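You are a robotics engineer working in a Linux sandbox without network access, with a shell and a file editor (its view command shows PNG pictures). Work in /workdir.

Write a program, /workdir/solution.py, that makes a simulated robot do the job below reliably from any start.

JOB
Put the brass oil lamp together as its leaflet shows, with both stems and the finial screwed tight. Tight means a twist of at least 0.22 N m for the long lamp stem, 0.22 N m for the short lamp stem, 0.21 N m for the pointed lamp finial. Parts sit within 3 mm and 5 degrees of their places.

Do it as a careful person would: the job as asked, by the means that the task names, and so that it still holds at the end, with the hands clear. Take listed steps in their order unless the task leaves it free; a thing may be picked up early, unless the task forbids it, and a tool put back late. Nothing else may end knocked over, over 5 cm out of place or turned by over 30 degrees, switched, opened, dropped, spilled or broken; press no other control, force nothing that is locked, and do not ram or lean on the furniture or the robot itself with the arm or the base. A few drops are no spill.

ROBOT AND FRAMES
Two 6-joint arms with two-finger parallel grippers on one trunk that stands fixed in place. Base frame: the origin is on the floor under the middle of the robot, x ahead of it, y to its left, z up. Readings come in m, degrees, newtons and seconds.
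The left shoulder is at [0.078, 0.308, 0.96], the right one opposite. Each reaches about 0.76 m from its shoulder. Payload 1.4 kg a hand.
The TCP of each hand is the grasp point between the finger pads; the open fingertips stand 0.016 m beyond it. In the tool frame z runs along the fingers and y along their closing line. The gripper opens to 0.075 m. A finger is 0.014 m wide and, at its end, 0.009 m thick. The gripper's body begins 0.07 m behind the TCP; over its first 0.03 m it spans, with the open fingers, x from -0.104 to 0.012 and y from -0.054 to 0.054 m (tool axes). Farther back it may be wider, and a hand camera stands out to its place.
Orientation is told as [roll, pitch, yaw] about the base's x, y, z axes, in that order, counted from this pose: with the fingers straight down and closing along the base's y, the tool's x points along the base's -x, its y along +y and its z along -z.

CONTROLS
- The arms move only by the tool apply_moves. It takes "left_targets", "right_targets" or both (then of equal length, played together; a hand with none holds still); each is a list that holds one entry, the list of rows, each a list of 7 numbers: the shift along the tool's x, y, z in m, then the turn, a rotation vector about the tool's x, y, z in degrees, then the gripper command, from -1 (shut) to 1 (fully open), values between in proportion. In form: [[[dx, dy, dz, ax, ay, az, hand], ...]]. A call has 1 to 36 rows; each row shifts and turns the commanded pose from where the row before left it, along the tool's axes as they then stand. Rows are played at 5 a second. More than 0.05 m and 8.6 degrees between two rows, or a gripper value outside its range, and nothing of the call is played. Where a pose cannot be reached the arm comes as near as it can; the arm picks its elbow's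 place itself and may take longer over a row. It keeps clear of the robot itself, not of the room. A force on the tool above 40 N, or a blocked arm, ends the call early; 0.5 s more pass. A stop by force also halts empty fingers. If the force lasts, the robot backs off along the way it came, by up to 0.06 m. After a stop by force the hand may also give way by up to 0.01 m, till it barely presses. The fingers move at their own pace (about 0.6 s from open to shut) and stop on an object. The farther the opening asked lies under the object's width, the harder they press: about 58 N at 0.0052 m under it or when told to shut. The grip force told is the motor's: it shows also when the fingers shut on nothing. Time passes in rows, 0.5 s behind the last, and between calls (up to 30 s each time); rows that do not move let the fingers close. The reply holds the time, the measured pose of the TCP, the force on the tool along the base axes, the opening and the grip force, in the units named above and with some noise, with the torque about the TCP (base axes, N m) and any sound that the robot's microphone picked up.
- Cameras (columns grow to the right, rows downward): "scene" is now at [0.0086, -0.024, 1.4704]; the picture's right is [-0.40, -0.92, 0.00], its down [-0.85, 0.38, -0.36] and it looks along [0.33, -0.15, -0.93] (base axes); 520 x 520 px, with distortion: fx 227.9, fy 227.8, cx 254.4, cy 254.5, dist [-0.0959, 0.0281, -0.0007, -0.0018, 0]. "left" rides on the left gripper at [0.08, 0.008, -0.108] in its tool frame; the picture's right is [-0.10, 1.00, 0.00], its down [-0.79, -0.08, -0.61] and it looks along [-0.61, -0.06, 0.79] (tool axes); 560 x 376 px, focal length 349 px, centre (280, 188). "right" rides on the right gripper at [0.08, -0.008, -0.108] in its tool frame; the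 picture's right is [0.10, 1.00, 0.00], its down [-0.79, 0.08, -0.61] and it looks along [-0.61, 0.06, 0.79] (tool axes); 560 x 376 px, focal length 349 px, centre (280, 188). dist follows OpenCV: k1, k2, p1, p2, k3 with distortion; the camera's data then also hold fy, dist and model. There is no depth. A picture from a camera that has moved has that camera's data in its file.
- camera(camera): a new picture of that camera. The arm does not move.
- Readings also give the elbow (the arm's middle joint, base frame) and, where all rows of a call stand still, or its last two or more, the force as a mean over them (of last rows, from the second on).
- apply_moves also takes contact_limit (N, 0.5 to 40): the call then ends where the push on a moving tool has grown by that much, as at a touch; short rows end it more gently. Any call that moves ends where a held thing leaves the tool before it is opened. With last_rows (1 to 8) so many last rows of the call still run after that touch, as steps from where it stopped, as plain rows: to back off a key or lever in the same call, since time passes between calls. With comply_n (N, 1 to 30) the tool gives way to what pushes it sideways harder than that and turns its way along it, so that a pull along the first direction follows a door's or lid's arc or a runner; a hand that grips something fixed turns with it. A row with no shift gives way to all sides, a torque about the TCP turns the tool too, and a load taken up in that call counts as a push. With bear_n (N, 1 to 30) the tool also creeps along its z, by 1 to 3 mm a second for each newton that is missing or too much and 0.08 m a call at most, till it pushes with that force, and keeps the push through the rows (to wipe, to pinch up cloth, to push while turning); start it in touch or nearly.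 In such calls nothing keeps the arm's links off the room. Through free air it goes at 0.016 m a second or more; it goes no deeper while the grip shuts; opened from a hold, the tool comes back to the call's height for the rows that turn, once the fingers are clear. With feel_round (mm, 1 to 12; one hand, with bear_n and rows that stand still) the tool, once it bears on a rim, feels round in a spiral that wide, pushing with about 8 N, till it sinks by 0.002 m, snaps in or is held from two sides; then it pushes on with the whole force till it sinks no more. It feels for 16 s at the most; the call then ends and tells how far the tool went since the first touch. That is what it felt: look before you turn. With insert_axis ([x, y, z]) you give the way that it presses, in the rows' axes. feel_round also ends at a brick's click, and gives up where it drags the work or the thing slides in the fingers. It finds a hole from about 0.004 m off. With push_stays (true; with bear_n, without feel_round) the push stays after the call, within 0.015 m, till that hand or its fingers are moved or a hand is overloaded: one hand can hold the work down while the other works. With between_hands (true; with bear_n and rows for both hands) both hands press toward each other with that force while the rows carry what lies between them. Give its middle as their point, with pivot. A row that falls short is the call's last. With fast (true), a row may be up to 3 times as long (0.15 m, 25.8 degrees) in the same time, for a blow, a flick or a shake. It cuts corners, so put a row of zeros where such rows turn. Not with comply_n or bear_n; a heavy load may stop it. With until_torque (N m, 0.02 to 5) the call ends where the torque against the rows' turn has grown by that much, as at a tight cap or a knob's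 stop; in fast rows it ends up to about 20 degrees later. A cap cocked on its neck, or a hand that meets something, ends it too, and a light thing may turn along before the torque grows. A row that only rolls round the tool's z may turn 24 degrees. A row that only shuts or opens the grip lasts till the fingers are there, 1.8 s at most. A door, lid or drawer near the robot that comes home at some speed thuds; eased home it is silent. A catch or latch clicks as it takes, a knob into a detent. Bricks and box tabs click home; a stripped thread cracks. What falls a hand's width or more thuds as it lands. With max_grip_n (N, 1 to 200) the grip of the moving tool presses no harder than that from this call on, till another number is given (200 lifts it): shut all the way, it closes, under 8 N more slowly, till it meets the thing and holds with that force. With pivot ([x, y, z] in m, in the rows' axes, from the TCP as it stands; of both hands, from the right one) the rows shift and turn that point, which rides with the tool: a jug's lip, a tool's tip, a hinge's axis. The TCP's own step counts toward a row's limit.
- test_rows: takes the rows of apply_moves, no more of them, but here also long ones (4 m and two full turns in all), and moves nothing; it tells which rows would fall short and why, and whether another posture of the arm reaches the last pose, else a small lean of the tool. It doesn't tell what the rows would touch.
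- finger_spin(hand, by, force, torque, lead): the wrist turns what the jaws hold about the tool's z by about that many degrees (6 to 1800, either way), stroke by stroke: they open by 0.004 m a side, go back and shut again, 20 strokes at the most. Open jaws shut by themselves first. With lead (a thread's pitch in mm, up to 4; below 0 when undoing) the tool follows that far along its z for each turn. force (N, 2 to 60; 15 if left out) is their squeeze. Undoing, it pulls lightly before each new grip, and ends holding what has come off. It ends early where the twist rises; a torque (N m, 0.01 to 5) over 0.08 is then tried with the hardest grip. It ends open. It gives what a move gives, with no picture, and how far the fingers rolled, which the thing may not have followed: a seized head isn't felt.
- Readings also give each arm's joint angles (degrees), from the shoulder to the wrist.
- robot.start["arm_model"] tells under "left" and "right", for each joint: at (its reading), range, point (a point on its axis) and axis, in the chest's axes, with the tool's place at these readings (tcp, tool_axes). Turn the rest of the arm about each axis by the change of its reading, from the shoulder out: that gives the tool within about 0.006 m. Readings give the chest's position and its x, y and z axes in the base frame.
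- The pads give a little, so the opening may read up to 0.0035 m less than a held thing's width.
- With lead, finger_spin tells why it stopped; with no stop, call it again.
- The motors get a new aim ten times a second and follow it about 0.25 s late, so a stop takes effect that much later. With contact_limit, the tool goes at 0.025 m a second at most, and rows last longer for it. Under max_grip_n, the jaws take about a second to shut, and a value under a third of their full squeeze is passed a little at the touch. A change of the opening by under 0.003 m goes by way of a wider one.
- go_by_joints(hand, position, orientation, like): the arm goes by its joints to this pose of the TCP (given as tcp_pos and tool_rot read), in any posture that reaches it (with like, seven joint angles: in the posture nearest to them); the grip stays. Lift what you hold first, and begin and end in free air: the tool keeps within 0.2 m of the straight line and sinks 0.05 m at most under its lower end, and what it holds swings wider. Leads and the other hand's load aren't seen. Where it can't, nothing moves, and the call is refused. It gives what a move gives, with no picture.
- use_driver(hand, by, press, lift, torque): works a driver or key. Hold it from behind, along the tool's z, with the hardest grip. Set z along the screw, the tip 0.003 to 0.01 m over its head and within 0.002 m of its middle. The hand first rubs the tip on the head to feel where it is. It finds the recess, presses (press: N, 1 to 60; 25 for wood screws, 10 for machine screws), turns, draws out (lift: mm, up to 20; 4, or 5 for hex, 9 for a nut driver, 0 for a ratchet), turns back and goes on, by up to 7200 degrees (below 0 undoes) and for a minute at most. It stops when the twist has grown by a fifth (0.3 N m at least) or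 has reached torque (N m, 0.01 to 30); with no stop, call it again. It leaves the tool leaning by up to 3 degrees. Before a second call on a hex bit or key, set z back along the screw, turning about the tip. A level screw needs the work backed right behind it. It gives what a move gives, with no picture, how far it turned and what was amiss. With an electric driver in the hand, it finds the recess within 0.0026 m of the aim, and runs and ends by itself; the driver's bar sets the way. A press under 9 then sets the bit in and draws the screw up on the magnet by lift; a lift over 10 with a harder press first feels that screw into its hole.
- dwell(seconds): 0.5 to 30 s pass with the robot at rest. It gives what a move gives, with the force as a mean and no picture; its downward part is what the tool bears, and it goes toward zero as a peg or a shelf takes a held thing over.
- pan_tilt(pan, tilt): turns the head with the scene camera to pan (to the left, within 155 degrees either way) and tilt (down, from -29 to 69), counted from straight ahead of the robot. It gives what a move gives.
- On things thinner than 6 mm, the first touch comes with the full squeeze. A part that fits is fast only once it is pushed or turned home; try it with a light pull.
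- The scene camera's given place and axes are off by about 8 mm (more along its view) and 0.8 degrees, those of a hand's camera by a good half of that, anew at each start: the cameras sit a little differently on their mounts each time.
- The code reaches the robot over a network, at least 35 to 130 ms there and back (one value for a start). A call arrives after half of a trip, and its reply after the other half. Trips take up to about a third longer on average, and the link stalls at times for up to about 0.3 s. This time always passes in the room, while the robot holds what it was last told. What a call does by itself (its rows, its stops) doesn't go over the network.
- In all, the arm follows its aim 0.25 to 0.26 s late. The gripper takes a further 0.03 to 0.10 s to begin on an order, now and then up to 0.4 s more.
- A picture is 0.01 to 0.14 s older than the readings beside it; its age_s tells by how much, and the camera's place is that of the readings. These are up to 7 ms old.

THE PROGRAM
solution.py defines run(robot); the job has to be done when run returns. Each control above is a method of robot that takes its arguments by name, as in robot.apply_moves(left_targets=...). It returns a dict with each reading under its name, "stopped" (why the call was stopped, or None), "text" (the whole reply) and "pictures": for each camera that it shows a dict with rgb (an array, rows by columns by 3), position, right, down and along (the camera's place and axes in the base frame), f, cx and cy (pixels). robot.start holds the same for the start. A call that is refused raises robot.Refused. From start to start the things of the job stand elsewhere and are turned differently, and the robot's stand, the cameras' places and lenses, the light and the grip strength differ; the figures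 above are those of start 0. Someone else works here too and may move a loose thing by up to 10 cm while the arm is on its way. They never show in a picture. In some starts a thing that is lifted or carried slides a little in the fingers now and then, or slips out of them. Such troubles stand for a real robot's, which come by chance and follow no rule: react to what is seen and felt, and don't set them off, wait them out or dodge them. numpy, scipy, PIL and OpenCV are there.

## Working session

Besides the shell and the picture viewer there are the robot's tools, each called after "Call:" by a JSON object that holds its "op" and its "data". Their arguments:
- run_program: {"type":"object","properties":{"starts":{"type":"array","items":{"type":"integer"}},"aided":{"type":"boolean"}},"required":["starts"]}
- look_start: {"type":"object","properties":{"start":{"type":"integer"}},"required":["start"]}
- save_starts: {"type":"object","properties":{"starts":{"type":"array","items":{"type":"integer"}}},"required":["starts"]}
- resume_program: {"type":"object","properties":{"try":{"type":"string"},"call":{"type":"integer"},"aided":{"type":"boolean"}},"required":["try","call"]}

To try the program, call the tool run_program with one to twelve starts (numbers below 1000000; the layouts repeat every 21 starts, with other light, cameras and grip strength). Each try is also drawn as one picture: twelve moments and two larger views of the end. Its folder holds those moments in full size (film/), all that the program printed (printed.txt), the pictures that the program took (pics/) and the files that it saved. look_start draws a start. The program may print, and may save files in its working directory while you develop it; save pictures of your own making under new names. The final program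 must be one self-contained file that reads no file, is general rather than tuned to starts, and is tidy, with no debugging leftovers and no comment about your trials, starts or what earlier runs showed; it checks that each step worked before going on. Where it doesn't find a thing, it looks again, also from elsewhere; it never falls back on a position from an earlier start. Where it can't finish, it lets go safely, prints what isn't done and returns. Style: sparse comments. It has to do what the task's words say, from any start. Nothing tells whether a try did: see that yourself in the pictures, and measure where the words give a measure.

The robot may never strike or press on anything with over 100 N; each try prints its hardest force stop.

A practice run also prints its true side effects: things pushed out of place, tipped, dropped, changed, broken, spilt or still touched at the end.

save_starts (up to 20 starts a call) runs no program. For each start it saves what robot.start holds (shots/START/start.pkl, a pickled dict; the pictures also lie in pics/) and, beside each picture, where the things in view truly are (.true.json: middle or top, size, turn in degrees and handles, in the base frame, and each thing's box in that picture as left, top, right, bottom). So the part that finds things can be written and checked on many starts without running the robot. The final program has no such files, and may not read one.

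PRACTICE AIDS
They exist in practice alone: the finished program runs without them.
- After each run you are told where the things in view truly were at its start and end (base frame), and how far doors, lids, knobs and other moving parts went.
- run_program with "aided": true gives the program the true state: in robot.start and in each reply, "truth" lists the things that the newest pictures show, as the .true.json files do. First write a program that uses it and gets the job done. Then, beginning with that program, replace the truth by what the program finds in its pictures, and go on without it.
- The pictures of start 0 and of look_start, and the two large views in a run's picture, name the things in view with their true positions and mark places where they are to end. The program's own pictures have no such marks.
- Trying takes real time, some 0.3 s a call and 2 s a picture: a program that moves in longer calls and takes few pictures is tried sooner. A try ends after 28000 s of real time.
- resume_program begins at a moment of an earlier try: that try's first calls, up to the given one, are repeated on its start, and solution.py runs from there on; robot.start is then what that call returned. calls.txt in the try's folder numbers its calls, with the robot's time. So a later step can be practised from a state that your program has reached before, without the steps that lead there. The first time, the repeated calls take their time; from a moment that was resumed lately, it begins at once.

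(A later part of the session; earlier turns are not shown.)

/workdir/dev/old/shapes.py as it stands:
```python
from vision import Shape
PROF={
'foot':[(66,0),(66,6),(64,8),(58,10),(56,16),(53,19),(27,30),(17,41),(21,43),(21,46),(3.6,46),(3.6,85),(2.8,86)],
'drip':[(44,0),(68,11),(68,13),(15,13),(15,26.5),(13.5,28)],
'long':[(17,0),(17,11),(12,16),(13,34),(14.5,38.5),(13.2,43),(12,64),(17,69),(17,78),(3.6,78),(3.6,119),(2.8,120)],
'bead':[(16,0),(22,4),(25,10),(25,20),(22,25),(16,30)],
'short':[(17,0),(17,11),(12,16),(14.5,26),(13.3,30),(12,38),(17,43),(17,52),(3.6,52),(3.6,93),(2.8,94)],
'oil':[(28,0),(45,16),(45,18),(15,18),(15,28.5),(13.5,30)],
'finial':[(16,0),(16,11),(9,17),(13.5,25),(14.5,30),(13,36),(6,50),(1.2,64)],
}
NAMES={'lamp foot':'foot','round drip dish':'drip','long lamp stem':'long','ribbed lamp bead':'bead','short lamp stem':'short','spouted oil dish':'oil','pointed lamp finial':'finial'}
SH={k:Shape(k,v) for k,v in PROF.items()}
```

View /workdir/dev/v.png

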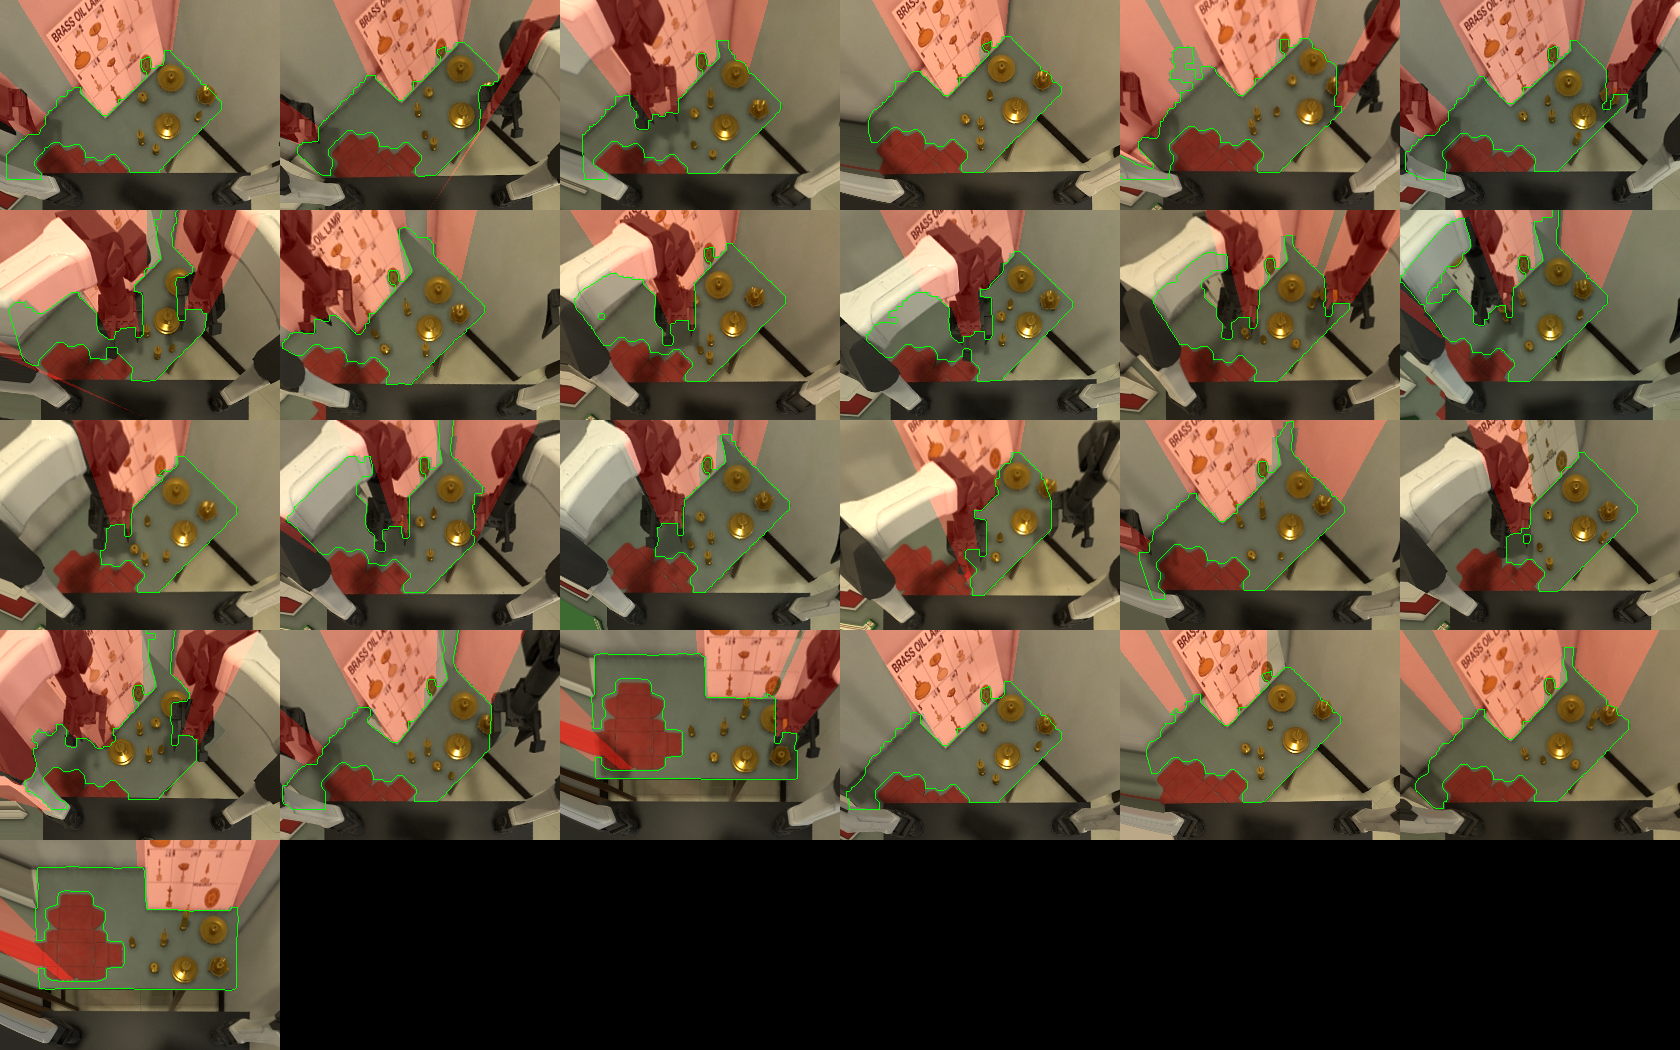

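```bash
cd /workdir/dev; wc -l *.py; cat vision.py shapes.py
```

```text
    7 build.py
   17 cam.py
   27 devlog.py
  291 finder.py
  153 hands.py
   38 kin.py
    9 m0.py
   23 m1.py
   20 m2.py
   10 m3.py
   16 mont.py
   81 motion.py
   24 rect.py
   20 shapes.py
   16 sheet.py
   44 t1.py
   17 t10.py
   17 t11.py
   29 t2.py
   65 t3.py
   35 t4.py
   24 t5.py
   25 t6.py
   69 t7.py
   15 t8.py
   22 t9.py
  175 track.py
   37 u1.py
   18 u2.py
  266 vision.py
  102 x1.py
   37 x_collect.py
   10 x_grip.py
 1759 total
import cv2
import numpy as np
from scipy import ndimage
from scipy.spatial.transform import Rotation

UP = np.array([0.0, 0.0, 1.0])
BRASS_DENSITY = 8500


def unit(v):
    v = np.asarray(v, float)
    return v / np.maximum(np.linalg.norm(v, axis=-1, keepdims=True), 1e-12)


def turn(rotvec):
    return Rotation.from_rotvec(rotvec).as_matrix()


def frame(axis, side):
    """Axes with z along axis and x toward side."""
    x = side - axis * (side @ axis)
    if np.linalg.norm(x) < 1e-6:
        x = np.cross(axis, [0.6, 0.8, 0.1])
    x = unit(x)
    return np.column_stack([x, np.cross(axis, x), axis])


def rotvec(R):
    return Rotation.from_matrix(R).as_rotvec()


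def angle(a, b):
    return np.degrees(np.arccos(np.clip(unit(a) @ unit(b), -1, 1)))


def heading(v):
    return np.degrees(np.arctan2(v[1], v[0]))


def toward(degrees):
    a = np.radians(degrees)
    return np.stack([np.cos(a), np.sin(a), 0 * a], axis=-1)


class Shape:
    """A turned part, given by its outline (radius, height) in mm from the bottom up."""

    MARGIN = 90

    def __init__(self, name, outline, seat, grip, width, tight=0.0, spouts=0):
        self.name, self.tight, self.spouts = name, tight, spouts / 1000
        self.seat, self.grip, self.width = seat / 1000, grip / 1000, width / 1000
        pts = np.array(outline, float) / 1000
        self.rh = np.vstack([[0, pts[0, 1]], pts, [0, pts[-1, 1]]])
        self.radius = max(pts[:, 0].max(), self.spouts)
        self.height = pts[-1, 1]
        self.middle = self.seat / 2
        (r0, h0), (r1, h1) = self.rh[:-1].T, self.rh[1:].T
        self.mass = BRASS_DENSITY * np.pi / 3 * np.sum((r0 * r0 + r0 * r1 + r1 * r1) * (h1 - h0))
        self.rests = [UP]
        solid = self.rh * 1000
        if spouts:
            solid[solid[:, 0] == solid[:, 0].max(), 0] = spouts
        free = np.ones((int(self.height * 1000) + 2 * self.MARGIN, int(self.radius * 1000) + self.MARGIN), np.uint8)
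        cv2.fillPoly(free, [np.round(solid + [0, self.MARGIN]).astype(np.int32)], 0)
        self.gaps = cv2.distanceTransform(free, cv2.DIST_L2, 5) / 1000

    def contour(self, eye, step):
        """Points and tangents where the view from eye = (distance, height) grazes the part."""
        a, b = self.rh[:-1], self.rh[1:]
        d = b - a
        across = d[:, 1] * eye[0]
        across = np.where(np.abs(across) < 1e-12, 1e-12, across)
        c = (d[:, 1] * a[:, 0] + d[:, 0] * (eye[1] - a[:, 1])) / across
        phi = np.arccos(np.clip(c, -1, 1))
        out = []
        for k in range(len(d)):
            length = np.hypot(*d[k])
            if abs(c[k]) < 1 and length > 0.8 * step:
                n = max(1, int(length / step))
                s = (np.arange(n) + 0.5) / n
                out.append(np.c_[a[k] + s[:, None] * d[k], np.full(n, phi[k]), np.tile([*d[k] / length, 0], (n, 1))])
            if k and d[k - 1, 0] * d[k, 1] - d[k - 1, 1] * d[k, 0] > 0:
                n = int(a[k, 0] * abs(phi[k] - phi[k - 1]) / step + 0.5)
                if n:
                    s = (np.arange(n) + 0.5) / n
                    out.append(np.c_[np.tile(a[k], (n, 1)), phi[k - 1] + s * (phi[k] - phi[k - 1]),
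                                     np.tile([0, 0, 1], (n, 1))])
        if not out:
            return np.zeros((0, 3)), np.zeros((0, 3))
        out = np.vstack(out)
        out = np.vstack([out, out * [1, 1, -1, 1, 1, 1]])
        r, h, phi, dr, dh, arc = out.T
        cs, sn = np.cos(phi), np.sin(phi)
        return np.c_[r * cs, r * sn, h], np.c_[dr * cs - arc * sn, dr * sn + arc * cs, dh]


class Body:
    """A shape at a place: base is the middle of its underside."""

    def __init__(self, shape, base, axis=UP):
        self.shape, self.base, self.axis = shape, np.array(base, float), unit(axis)

    def at(self, height):
        return self.base + self.axis * height

    def skin(self):
        """Points all over the part's surface."""
        rh = self.shape.rh
        way = np.r_[0, np.cumsum(np.linalg.norm(np.diff(rh, axis=0), axis=1))]
        s = np.arange(0, way[-1], 0.012)
        rings = np.r_[np.c_[np.interp(s, way, rh[:, 0]), np.interp(s, way, rh[:, 1])],
                      [[self.shape.radius, rh[rh[:, 0].argmax(), 1]], rh[1], rh[-1]]]
        local = np.vstack([r * toward(np.linspace(0, 360, int(r * 450) + 1, endpoint=False)) + h * UP for r, h in rings])
        return self.base + local @ frame(self.axis, toward(0)).T

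    def gap(self, points):
        """Distances of points from the part, capped at the shape's margin."""
        d = points - self.base
        h = d @ self.axis
        r = np.sqrt(np.maximum(np.sum(d * d, axis=-1) - h * h, 0))
        rows, columns = self.shape.gaps.shape
        return self.shape.gaps[np.clip((h * 1000 + Shape.MARGIN + 0.5).astype(int), 0, rows - 1),
                               np.minimum((r * 1000 + 0.5).astype(int), columns - 1)]


class View:
    """A picture with its camera's pose and a map of how brassy each pixel is."""

    RING = np.c_[np.cos(np.arange(40) * np.pi / 20), np.sin(np.arange(40) * np.pi / 20)]

    def __init__(self, pic):
        self.rgb = pic['rgb'].astype(np.float32)
        self.h, self.w = self.rgb.shape[:2]
        self.eye = np.array(pic['position'], float)
        self.R = Rotation.from_matrix(np.array([pic['right'], pic['down'], pic['along']]).T).as_matrix()
        self.f = float(pic['f'])
        self.K = np.array([[self.f, 0, pic['cx'] - 0.5], [0, pic.get('fy', self.f), pic['cy'] - 0.5], [0, 0, 1]])
        self.dist = np.array(pic['dist'], float) if 'dist' in pic else None
        red, green, blue = cv2.split(cv2.GaussianBlur(self.rgb, (0, 0), 0.6))
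        ratio = np.log((np.minimum(red, green) + 4) / (blue + 4))
        self.brass = np.clip((ratio - np.percentile(ratio, 35) - 0.15) / 0.5, 0, 1).astype(np.float32)
        self.tone = np.sqrt(cv2.GaussianBlur(self.rgb, (0, 0), 0.5) + 20)
        self.hidden = np.zeros((self.h, self.w), np.uint8)
        self.jaws = None

    def project(self, points):
        c = (np.atleast_2d(points) - self.eye) @ self.R
        xy = c[:, :2] / np.maximum(c[:, 2:], 0.01)
        if self.dist is not None:
            k1, k2, p1, p2, k3 = self.dist
            x, y = xy.T
            r2 = x * x + y * y
            g = 1 + r2 * (k1 + r2 * (k2 + r2 * k3))
            xy = np.c_[x * g + 2 * p1 * x * y + p2 * (r2 + 2 * x * x), y * g + p1 * (r2 + 2 * y * y) + 2 * p2 * x * y]
        return xy * np.diag(self.K)[:2] + self.K[:2, 2]

    def rays(self, pixels):
        xy = cv2.undistortPoints(np.array(pixels, float).reshape(-1, 1, 2), self.K, self.dist).reshape(-1, 2)
        return unit(np.c_[xy, np.ones(len(xy))] @ self.R.T)

    def on_level(self, pixels, z):
        rays = self.rays(pixels)
        return self.eye + rays * (z - self.eye[2]) / np.minimum(rays[:, 2:], -1e-3)

    def inside(self, pixels, margin=0):
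        u, v = pixels[..., 0], pixels[..., 1]
        return (u >= margin) & (v >= margin) & (u <= self.w - 1 - margin) & (v <= self.h - 1 - margin)

    def sample(self, image, pixels):
        pixels = pixels.astype(np.float32)
        return cv2.remap(image, pixels[..., 0], pixels[..., 1], cv2.INTER_LINEAR, borderMode=cv2.BORDER_REPLICATE)

    def mask(self, bodies):
        image = np.zeros((self.h, self.w), np.uint8)
        for body in bodies:
            rh = body.shape.rh[1:-1]
            ring = self.RING @ frame(body.axis, self.eye - body.base)[:, :2].T
            pts = (body.base + rh[:, None, 1:] * body.axis + rh[:, None, :1] * ring).reshape(-1, 3)
            ahead = (pts - self.eye) @ self.R[:, 2] > 0.02
            px = np.round(np.clip(self.project(pts), -3000, 3000) * 16).astype(np.int32)
            for k in range(len(rh) - 1):
                pair = slice(k * len(ring), (k + 2) * len(ring))
                if ahead[pair].any():
                    cv2.fillConvexPoly(image, cv2.convexHull(px[pair][ahead[pair]]), 1, cv2.LINE_8, 4)
        return image

    def spout_turn(self, body, axes):
        """Five times the angle at which the dish's first spout points."""
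        a = np.arange(120) * np.pi / 60
        ring = np.c_[np.cos(a), np.sin(a)] @ axes[:, :2].T * (body.shape.spouts - 0.005)
        px = self.project(body.at(0.0165) + ring)
        brass = self.sample(self.brass, px[None])[0] * self.inside(px)
        return np.angle(np.sum((brass - np.convolve(np.tile(brass, 3), np.ones(24) / 24, 'same')[120:240])
                               * np.exp(5j * a)))

    def outline(self, body, cover, step=2.5):
        """Points of the body's silhouette that border on no modelled brass, with pixels and outward normals."""
        axes = frame(body.axis, self.eye - body.base)
        eye = (self.eye - body.base) @ axes
        depth = np.linalg.norm(self.eye - body.at(body.shape.middle))
        pts, tangents = body.shape.contour((eye[0], eye[2]), step * depth / self.f)
        if body.shape.spouts and len(pts):
            spout = np.cos(5 * np.arctan2(pts[:, 1], pts[:, 0]) - self.spout_turn(body, axes)) > 0.1
            keep = ~spout | (np.hypot(pts[:, 0], pts[:, 1]) < 0.033)
            pts, tangents = pts[keep], tangents[keep]
        if not len(pts):
            return pts, np.zeros((0, 2)), np.zeros((0, 2))
        pts, tangents = body.base + pts @ axes.T, tangents @ axes.T
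        px = self.project(pts)
        along = unit(self.project(pts + 1e-4 * tangents) - px)
        normals = np.c_[along[:, 1], -along[:, 0]]
        probes = np.round(px[:, None] + np.array([-2.0, 2.0])[None, :, None] * normals[:, None]).astype(int)
        ok = self.inside(px, 4) & ((pts - self.eye) @ self.R[:, 2] > 0.03)
        probes[~ok] = 0
        filled = cover[probes[..., 1], probes[..., 0]]
        normals[filled[:, 1] > 0] *= -1
        ok &= filled[:, 0] != filled[:, 1]
        hidden = self.hidden[probes[..., 1], probes[..., 0]]
        ok &= (hidden < 2).all(axis=1)
        if self.jaws is not None:
            middle, across, half = self.jaws
            ok &= (hidden < 1).all(axis=1) | (np.abs((pts - middle) @ across) < half - 0.002)
        return pts[ok], px[ok], normals[ok]

    def edges(self, px, normals, reach, dark=False):
        """Offsets along the normals to the nearest border of brass or of a dark thing, and whether there is one."""
        s = np.arange(-reach - 2.5, reach + 2.6, 0.5)
        line = px[:, None] + s[None, :, None] * normals[:, None]
        side = np.c_[normals[:, 1], -normals[:, 0]][:, None] * 0.8
        tone = sum(self.sample(self.tone, line + k * side) for k in (-1, 0, 1)) / 3
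        change = tone[:, 5:-3] - tone[:, 3:-5]
        if dark:
            slope = change.sum(axis=2)
            score = (slope * (slope > 0.6))[:, 1:-1]
        else:
            slope = np.linalg.norm(change, axis=2)
            brass = self.sample(self.brass, line)
            drop = brass[:, :-10] - brass[:, 10:]
            score = np.sqrt(slope[:, 1:-1]) * drop * (drop > 0.25) * (1 - brass[:, 10:])
        s = s[5:-5]
        score *= (slope[:, 1:-1] >= slope[:, :-2]) & (slope[:, 1:-1] >= slope[:, 2:]) & self.inside(line[:, 5:-5], 2)
        score /= 1 + (s / reach) ** 2
        best = score.argmax(axis=1)
        rows = np.arange(len(px))
        left, mid, right = (slope[rows, best + k] for k in range(3))
        shift = 0.25 * (left - right) / np.minimum(left - 2 * mid + right, -1e-6)
        return s[best] + np.clip(shift, -0.25, 0.25) + (0 if dark else 0.3), score[rows, best] > 0.1

    def slopes(self, pts, px, normals):
        """How far each point moves along its normal, in pixels, for a twist about the origin."""
        ray = self.rays(px)
        m = unit(np.cross(ray, self.rays(px + np.c_[normals[:, 1], -normals[:, 0]])))
        m /= (np.sum(m * self.rays(px + normals), axis=1) * np.linalg.norm(pts - self.eye, axis=1))[:, None]
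        return np.c_[m, np.cross(pts, m)]

    def best_shift(self, px, normals, reach):
        """The shift in the picture that lays an outline best round brass."""
        step = max(1.5, reach / 14)
        grid = np.arange(-reach, reach + 0.1, step / 1.5)
        shifts = np.stack(np.meshgrid(grid, grid), axis=-1).reshape(-1, 1, 2)
        some = slice(None, None, len(px) // 200 + 1)
        brass = cv2.GaussianBlur(self.brass, (0, 0), step / 2)
        within, beyond = (self.sample(brass, px[some] + k * step * normals[some] + shifts) for k in (-1, 1))
        score = np.mean(within * (1 - beyond), axis=1) - 0.05 * np.sum(shifts[:, 0] ** 2, axis=1) / reach ** 2
        return shifts[score.argmax(), 0]
from vision import *

FOOT = Shape('lamp foot', [(65.7, 0), (65.7, 6.9), (63.3, 9.5), (57, 10), (56.5, 15), (53.8, 17.4), (39.2, 23.3),
                           (26.6, 29.5), (20.9, 35.9), (17, 41), (21.5, 41.4), (21.5, 45.5), (3.9, 45.5), (3.9, 84),
                           (2.4, 86)], seat=46, grip=46, width=43)
DRIP = Shape('drip dish', [(45.8, 0), (56.8, 3.8), (68, 9.7), (68, 11.9), (66, 11.9), (46, 3), (15.3, 3), (15.3, 26.8),
                           (13.7, 28)], seat=28, grip=23, width=30)
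LONG = Shape('long stem', [(17.2, 0), (17.2, 12.5), (11.8, 16.3), (13.5, 34), (15.2, 38.7), (13.4, 43.3), (12, 64.2),
                           (17, 70.3), (17, 77.8), (3.9, 77.8), (3.9, 118.3), (2.6, 120)],
             seat=78, grip=73, width=34, tight=0.22)
BEAD = Shape('bead', [(17, 0), (23.5, 5.4), (25.3, 9), (25.3, 19.8), (22.5, 23.6), (15.4, 30)],
             seat=30, grip=19, width=50)
SHORT = Shape('short stem', [(17.3, 0), (17.3, 12.4), (11.8, 16.3), (13.5, 21.7), (15.3, 25.8), (13.5, 30),
                             (12.1, 38.2), (16.9, 44), (16.9, 51.7), (3.9, 51.7), (3.9, 92.1), (2.4, 94)],
              seat=52, grip=47, width=34, tight=0.22)
OIL = Shape('oil dish', [(31.4, 0), (38.3, 6.7), (45.3, 14.2), (45.3, 17.1), (42.5, 17.1), (29, 3), (15.2, 3),
                         (15.2, 28.6), (14.4, 30)], seat=30, grip=26, width=30, spouts=55.5)
FINIAL = Shape('finial', [(16.2, 0), (16.2, 11.9), (8.1, 18.5), (12.9, 26), (14.7, 30.6), (13.6, 34.8), (5.3, 50.7),
                          (1, 64)], seat=64, grip=17, width=31, tight=0.21)
LEAFLET_ORDER = [FOOT, DRIP, LONG, BEAD, SHORT, OIL, FINIAL]
```

```bash
cd /workdir/dev; cat motion.py track.py
```

```text
from shapes import *

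TOOL_DOWN = np.diag([-1.0, 1.0, -1.0])
TOOL_AHEAD = np.array([[0.0, 0, 1], [0, 1, 0], [-1, 0, 0]])
WRIST = np.array([-0.044, 0.0, -0.1663])
UPPER_ARM, FOREARM, WRIST_LINK, SHOULDER_OUT, FOREARM_BEND = 0.264, 0.2522, 0.074, 0.02, 76.24
FULL_OPENING = 0.075


def attitude(yaw, lean, roll=0.0):
    """Tool axes with the fingers leaning from straight down toward the heading yaw."""
    angles = np.stack(np.broadcast_arrays(-np.asarray(roll), -np.asarray(lean), yaw), axis=-1)
    R = Rotation.from_euler('zyz', angles.reshape(-1, 3), degrees=True).as_matrix()
    return R.reshape(*angles.shape, 3) @ TOOL_DOWN


def between(start, end, step=0.025, turn_step=7.5):
    """Poses on the straight way from one pose to another, the first left out."""
    (p0, R0), (p1, R1) = start, end
    w = rotvec(R1 @ R0.T)
    n = int(max(np.linalg.norm(p1 - p0) / step, np.degrees(np.linalg.norm(w)) / turn_step)) + 1
    s = np.arange(1, n + 1)[:, None] / n
    return p0 + s * (p1 - p0), turn(s * w) @ R0


def dot(a, b):
    return np.sum(a * b, axis=-1)


class Chain:
    """An arm's geometry. Its joints are yaw, lift, bend, flex, swing and roll, in radians."""

    MASSES = np.triu(np.ones((6, 5)), -1) * [1.2, 1.0, 0.45, 0.4, 0.7]

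    def __init__(self, model, chest):
        self.base = np.array([*model['point'][0][:2], 0.0]) + chest
        side = np.sign(model['axis'][0][2])
        limits = np.array(model['range'], float)[[0, 1, 3, 4, 5, 6]].T
        limits = (limits - [0, 0, 90 - FOREARM_BEND, FOREARM_BEND - 90, 90, 0]) * [side, 1, 1, 1, -side, side]
        self.low, self.high = np.radians(np.sort(limits, axis=0))

    def inverse(self, p, R):
        """Joints for a pose, and by how much the arm is short of it."""
        wrist = p + R @ WRIST - self.base
        yaw = np.arctan2(wrist[..., 1], wrist[..., 0])
        out = toward(np.degrees(yaw))
        side = np.cross(UP, out)
        along = R[..., 2]
        pitch = np.arctan2(-along[..., 2], dot(along, out))
        swing = np.arcsin(np.clip(dot(along, side), -1, 1))
        roll = np.arctan2(dot(R[..., 0], side), dot(R[..., 1], side))
        far = dot(wrist, out) - SHOULDER_OUT - WRIST_LINK * np.cos(pitch)
        high = wrist[..., 2] + WRIST_LINK * np.sin(pitch)
        span = np.hypot(far, high)
        bend = np.arccos(np.clip((span ** 2 - UPPER_ARM ** 2 - FOREARM ** 2) / (2 * UPPER_ARM * FOREARM), -1, 1))
        lift = np.arctan2(far, high) - np.arctan2(FOREARM * np.sin(bend), UPPER_ARM + FOREARM * np.cos(bend))
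        joints = np.stack([yaw, lift, bend, pitch + np.pi / 2 - lift - bend, swing, roll], axis=-1)
        return joints, span - UPPER_ARM - FOREARM

    def forward(self, joints):
        """The tool's pose, and each joint's place and axis."""
        yaw, lift, bend, flex, swing, roll = np.moveaxis(joints, -1, 0)[..., None]
        out = toward(np.degrees(yaw[..., 0]))
        side = np.cross(UP, out)
        upper, fore, link = (np.sin(a) * out + np.cos(a) * UP for a in (lift, lift + bend, lift + bend + flex))
        points = self.base + np.cumsum(np.stack(
            [0 * out, SHOULDER_OUT * out, UPPER_ARM * upper, FOREARM * fore, WRIST_LINK * link, 0 * out], -2), axis=-2)
        normal = np.cross(link, side)
        z = np.cos(swing) * link + np.sin(swing) * side
        y = np.cos(roll) * np.cross(normal, z) + np.sin(roll) * normal
        R = np.stack([np.cross(y, z), y, z], axis=-1)
        return points[..., 5, :] - R @ WRIST, R, points, np.stack([0 * out + UP, side, side, side, normal, z], -2)

    def loads(self, joints, payload):
        """The torque of gravity about each joint."""
        p, R, points, axes = self.forward(joints)
        centres = np.concatenate([(points[..., 1:5, :] + points[..., 2:, :]) / 2,
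                                  (p + R @ [-0.03, 0, -0.09])[..., None, :]], axis=-2)
        levers = (self.MASSES @ centres + payload * p[..., None, :]
                  - (self.MASSES.sum(axis=1)[:, None] + payload) * points)
        return dot(axes, np.cross(levers, -9.81 * UP))
from motion import *

# The edge of one finger as its hand's camera sees it, from the outer base round the tip; y counts from the pad.
FINGER = np.array([(9.6, 27.1, -69.5), (7.7, 6.6, -15.3), (6.7, 2.3, 13.2), (5.3, 0, 13.5), (-7.3, 0, 13),
                   (-44, 0, -40.7)]) / 1000
RAIL = np.array([(10, -80, -63), (10, 80, -63), (10, 80, -100), (10, -80, -100)]) / 1000
FINGER_BALLS = np.array([(3, 2.5, 11, 3.5), (-4, 2.5, 11, 3.5), (3, 3.5, 3, 4), (-7, 3.5, 3, 4), (2, 4.5, -7, 5),
                         (-12, 4.5, -7, 5), (1, 6, -18, 6), (-18, 6, -18, 6), (0, 9, -31, 9), (-26, 8, -31, 8),
                         (-2, 12, -48, 12), (-40, 11, -48, 11), (-2, 15, -63, 12), (-70, 12, -62, 12)]) / 1000
BODY_BALLS = np.array([(x, y, -80, 18) for x in (-88, -48, -5) for y in (-38, 0, 38)]
                      + [(-44, 0, z, 32) for z in (-115, -150, -185)]
                      + [(x, 0, -108, 10) for x in (10, 32, 54)]) / 1000
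CAMERA_BALL = 0.019


class Estimate:
    """All that is uncertain, with its covariance."""

    def __init__(self):
        self.x, self.P = np.zeros(0), np.zeros((0, 0))

    def add(self, sigma):
        slot = np.arange(len(sigma)) + len(self.x)
        self.x, self.P = np.r_[self.x, np.zeros(len(slot))], np.pad(self.P, (0, len(slot)))
        self.reset(slot, sigma)
        return slot

    def reset(self, slot, sigma):
        self.x[slot] = self.P[slot] = self.P[:, slot] = 0
        self.loosen(slot, sigma)

    def loosen(self, slot, sigma):
        self.P[slot, slot] += np.square(sigma)

    def step(self, prior, info, J, r, weight, scale):
        """Moves x so that the residuals r + J dx shrink, sparing outliers; returns the new information."""
        dx = np.zeros(len(self.x))
        for spread in (4, 2, 1, 1):
            w = weight / (1 + ((r + J @ dx) / (spread * scale)) ** 2)
            H = J.T @ (J * w[:, None]) + info
            dx = np.linalg.solve(H, -J.T @ (w * r) - info @ (self.x - prior))
        self.x = self.x + dx
        return H


def twists(point, axes):
    """Twists about the origin for shifts along the axes and turns about them through the point."""
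    return np.block([[axes, np.cross(point, axes.T).T], [np.zeros((3, 3)), axes]])


class Frame:
    """An uncertain pose that rides on a parent."""

    def __init__(self, estimate):
        self.estimate, self.slot = estimate, estimate.add(np.ones(6))
        self.parent, self.origin, self.axes = None, np.zeros(3), np.eye(3)

    def carrier(self):
        if self.parent is None:
            return np.zeros(3), np.eye(3), np.zeros((6, len(self.estimate.x)))
        return self.parent.state()

    def attach(self, parent, p, R, shift, tilt):
        self.parent = parent
        at, axes, _ = self.carrier()
        self.origin, self.axes = (p - at) @ axes, axes.T @ R
        self.estimate.reset(self.slot, np.r_[np.ones(3) * shift, np.ones(3) * np.radians(tilt)])

    def state(self):
        """Place, axes, and the twist that each number of the estimate gives them."""
        p, R, T = self.carrier()
        x = self.estimate.x[self.slot]
        p, R = p + R @ (self.origin + self.axes @ x[:3]), R @ self.axes
        T[:, self.slot] = twists(p, R)
        return p, R @ turn(x[3:]), T


class Part(Frame):
    def __init__(self, estimate, shape):
        super().__init__(estimate)
        self.shape, self.known, self.mounted = shape, False, False

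    def put(self, parent, base, axis, shift, tilt):
        self.attach(parent, base, frame(unit(axis), toward(0)), shift, tilt)
        self.known = True

    def loosen(self, shift, tilt=0.0):
        self.estimate.loosen(self.slot, np.r_[np.ones(3) * shift, np.ones(3) * np.radians(tilt)])

    def body(self):
        p, R, _ = self.state()
        return Body(self.shape, p, R[:, 2])


class Limb:
    """An arm as it truly stands: its readings corrected for joint offsets, sag and the place of its stand."""

    SAG = np.radians([0, 0.03, 0.15, 0.22, 0.28, 0])

    def __init__(self, start, name, estimate):
        self.name, self.estimate = name, estimate
        model = start['arm_model'][name]
        self.chain = Chain(model, np.array(start['chest position']))
        self.offsets = estimate.add(np.radians([1.0, 1.0, 1.3, 2.5, 2.5, 3.5]))
        self.play = estimate.add(np.ones(6))
        self.sag = estimate.add(np.radians([0.001, 0.03, 0.06, 0.12, 0.15, 0.001]))
        self.stand = estimate.add([0.008, 0.006, 0.005, 0.008, 0.016, 0.0002])
        self.payload = 0.0
        self.note(start)
        view = View(start['pictures'][name])
        axes = Rotation.from_matrix(np.array(model['tool_axes']).T).as_matrix()
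        self.mount = (view.eye - start[name + '_tcp_pos']) @ axes, axes.T @ view.R
        self.camera = Frame(estimate)
        p, R = self.pose()
        self.camera.attach(self, p + R @ self.mount[0], R @ self.mount[1], 0.005, 0.45)

    def note(self, reply):
        self.reading = {key[len(self.name) + 1:]: np.array(value, float) for key, value in reply.items()
                        if key.startswith(self.name + '_')}
        self.opening = float(self.reading['opening'])
        R = Rotation.from_euler('xyz', self.reading['tool_rot'], degrees=True).as_matrix() @ TOOL_DOWN
        self.joints = self.chain.inverse(self.reading['tcp_pos'], R)[0]

    def note_view(self, view):
        R = view.R @ self.mount[1].T
        self.joints = self.chain.inverse(view.eye - R @ self.mount[0], R)[0]
        self.estimate.reset(self.play, np.radians([0.08, 0.06, 0.08, 0.1, 0.1, 0.1]))

    def errors(self, joints):
        x = self.estimate.x
        return x[self.offsets] + x[self.play] + (self.SAG + x[self.sag]) * self.chain.loads(joints, self.payload)

    def truly(self, joints):
        """The true pose of the tool and the joints' places and axes, at these readings."""
        p, R, points, axes = self.chain.forward(joints + self.errors(joints))
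        x, base = self.estimate.x[self.stand], self.chain.base
        tilt = turn(x[3:])
        return (p - base) @ tilt.T + base + x[:3], tilt @ R, (points - base) @ tilt.T + base + x[:3], axes @ tilt.T

    def pose(self):
        return self.truly(self.joints)[:2]

    def solve(self, p, R):
        """The readings at which the tool truly has this pose, and their least distance in degrees from a limit."""
        x, base = self.estimate.x[self.stand], self.chain.base
        tilt = turn(x[3:])
        joints, short = self.chain.inverse((p - base - x[:3]) @ tilt + base, tilt.T @ R)
        joints = joints - self.errors(joints - self.errors(joints))
        slack = np.degrees(np.minimum(joints - self.chain.low, self.chain.high - joints)).min(axis=-1)
        return joints, np.minimum(slack, np.minimum(-1000 * short, np.degrees(joints[..., 2]) - 10))

    def state(self):
        p, R, points, axes = self.truly(self.joints)
        T = np.zeros((6, len(self.estimate.x)))
        T[:, self.offsets] = T[:, self.play] = np.c_[np.cross(points, axes), axes].T
        T[:, self.sag] = T[:, self.offsets] * self.chain.loads(self.joints, self.payload)
        T[:, self.stand] = twists(self.chain.base, np.eye(3))
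        return p, R, T

    def balls(self, joints, opening):
        """Centres and radii of balls that fill the fingers, the gripper and the arm."""
        p, R, points, _ = self.truly(joints)
        finger = FINGER_BALLS + [0, opening / 2, 0, 0]
        eye = self.mount[0] + self.mount[1] @ (self.estimate.x[self.camera.slot[:3]] - [0, 0, 0.004])
        tool = np.vstack([finger, finger * [1, -1, 1, 1], BODY_BALLS, [*eye, CAMERA_BALL]])
        shoulder, elbow, knuckle, wrist = np.moveaxis(points[..., 1:5, :], -2, 0)
        motor = wrist + 0.065 * np.cross(unit(wrist - knuckle), np.cross(UP, unit((wrist - shoulder) * [1, 1, 0])))
        links = np.stack([motor] + [knuckle + s * (elbow - knuckle) for s in np.linspace(0, 1, 6)]
                         + [elbow + s * (shoulder - elbow) for s in (0.25, 0.5)], axis=-2)
        centres = np.concatenate([p[..., None, :] + tool[:, :3] @ np.swapaxes(R, -1, -2), links], axis=-2)
        return centres, np.r_[tool[:, 3], [0.04] * 6, [0.05] * 3]

    def fingers(self):
        p, R = self.pose()
        return [p + ((FINGER + [0, self.opening / 2, 0]) * [1, side, 1]) @ R.T for side in (-1, 1)]
```

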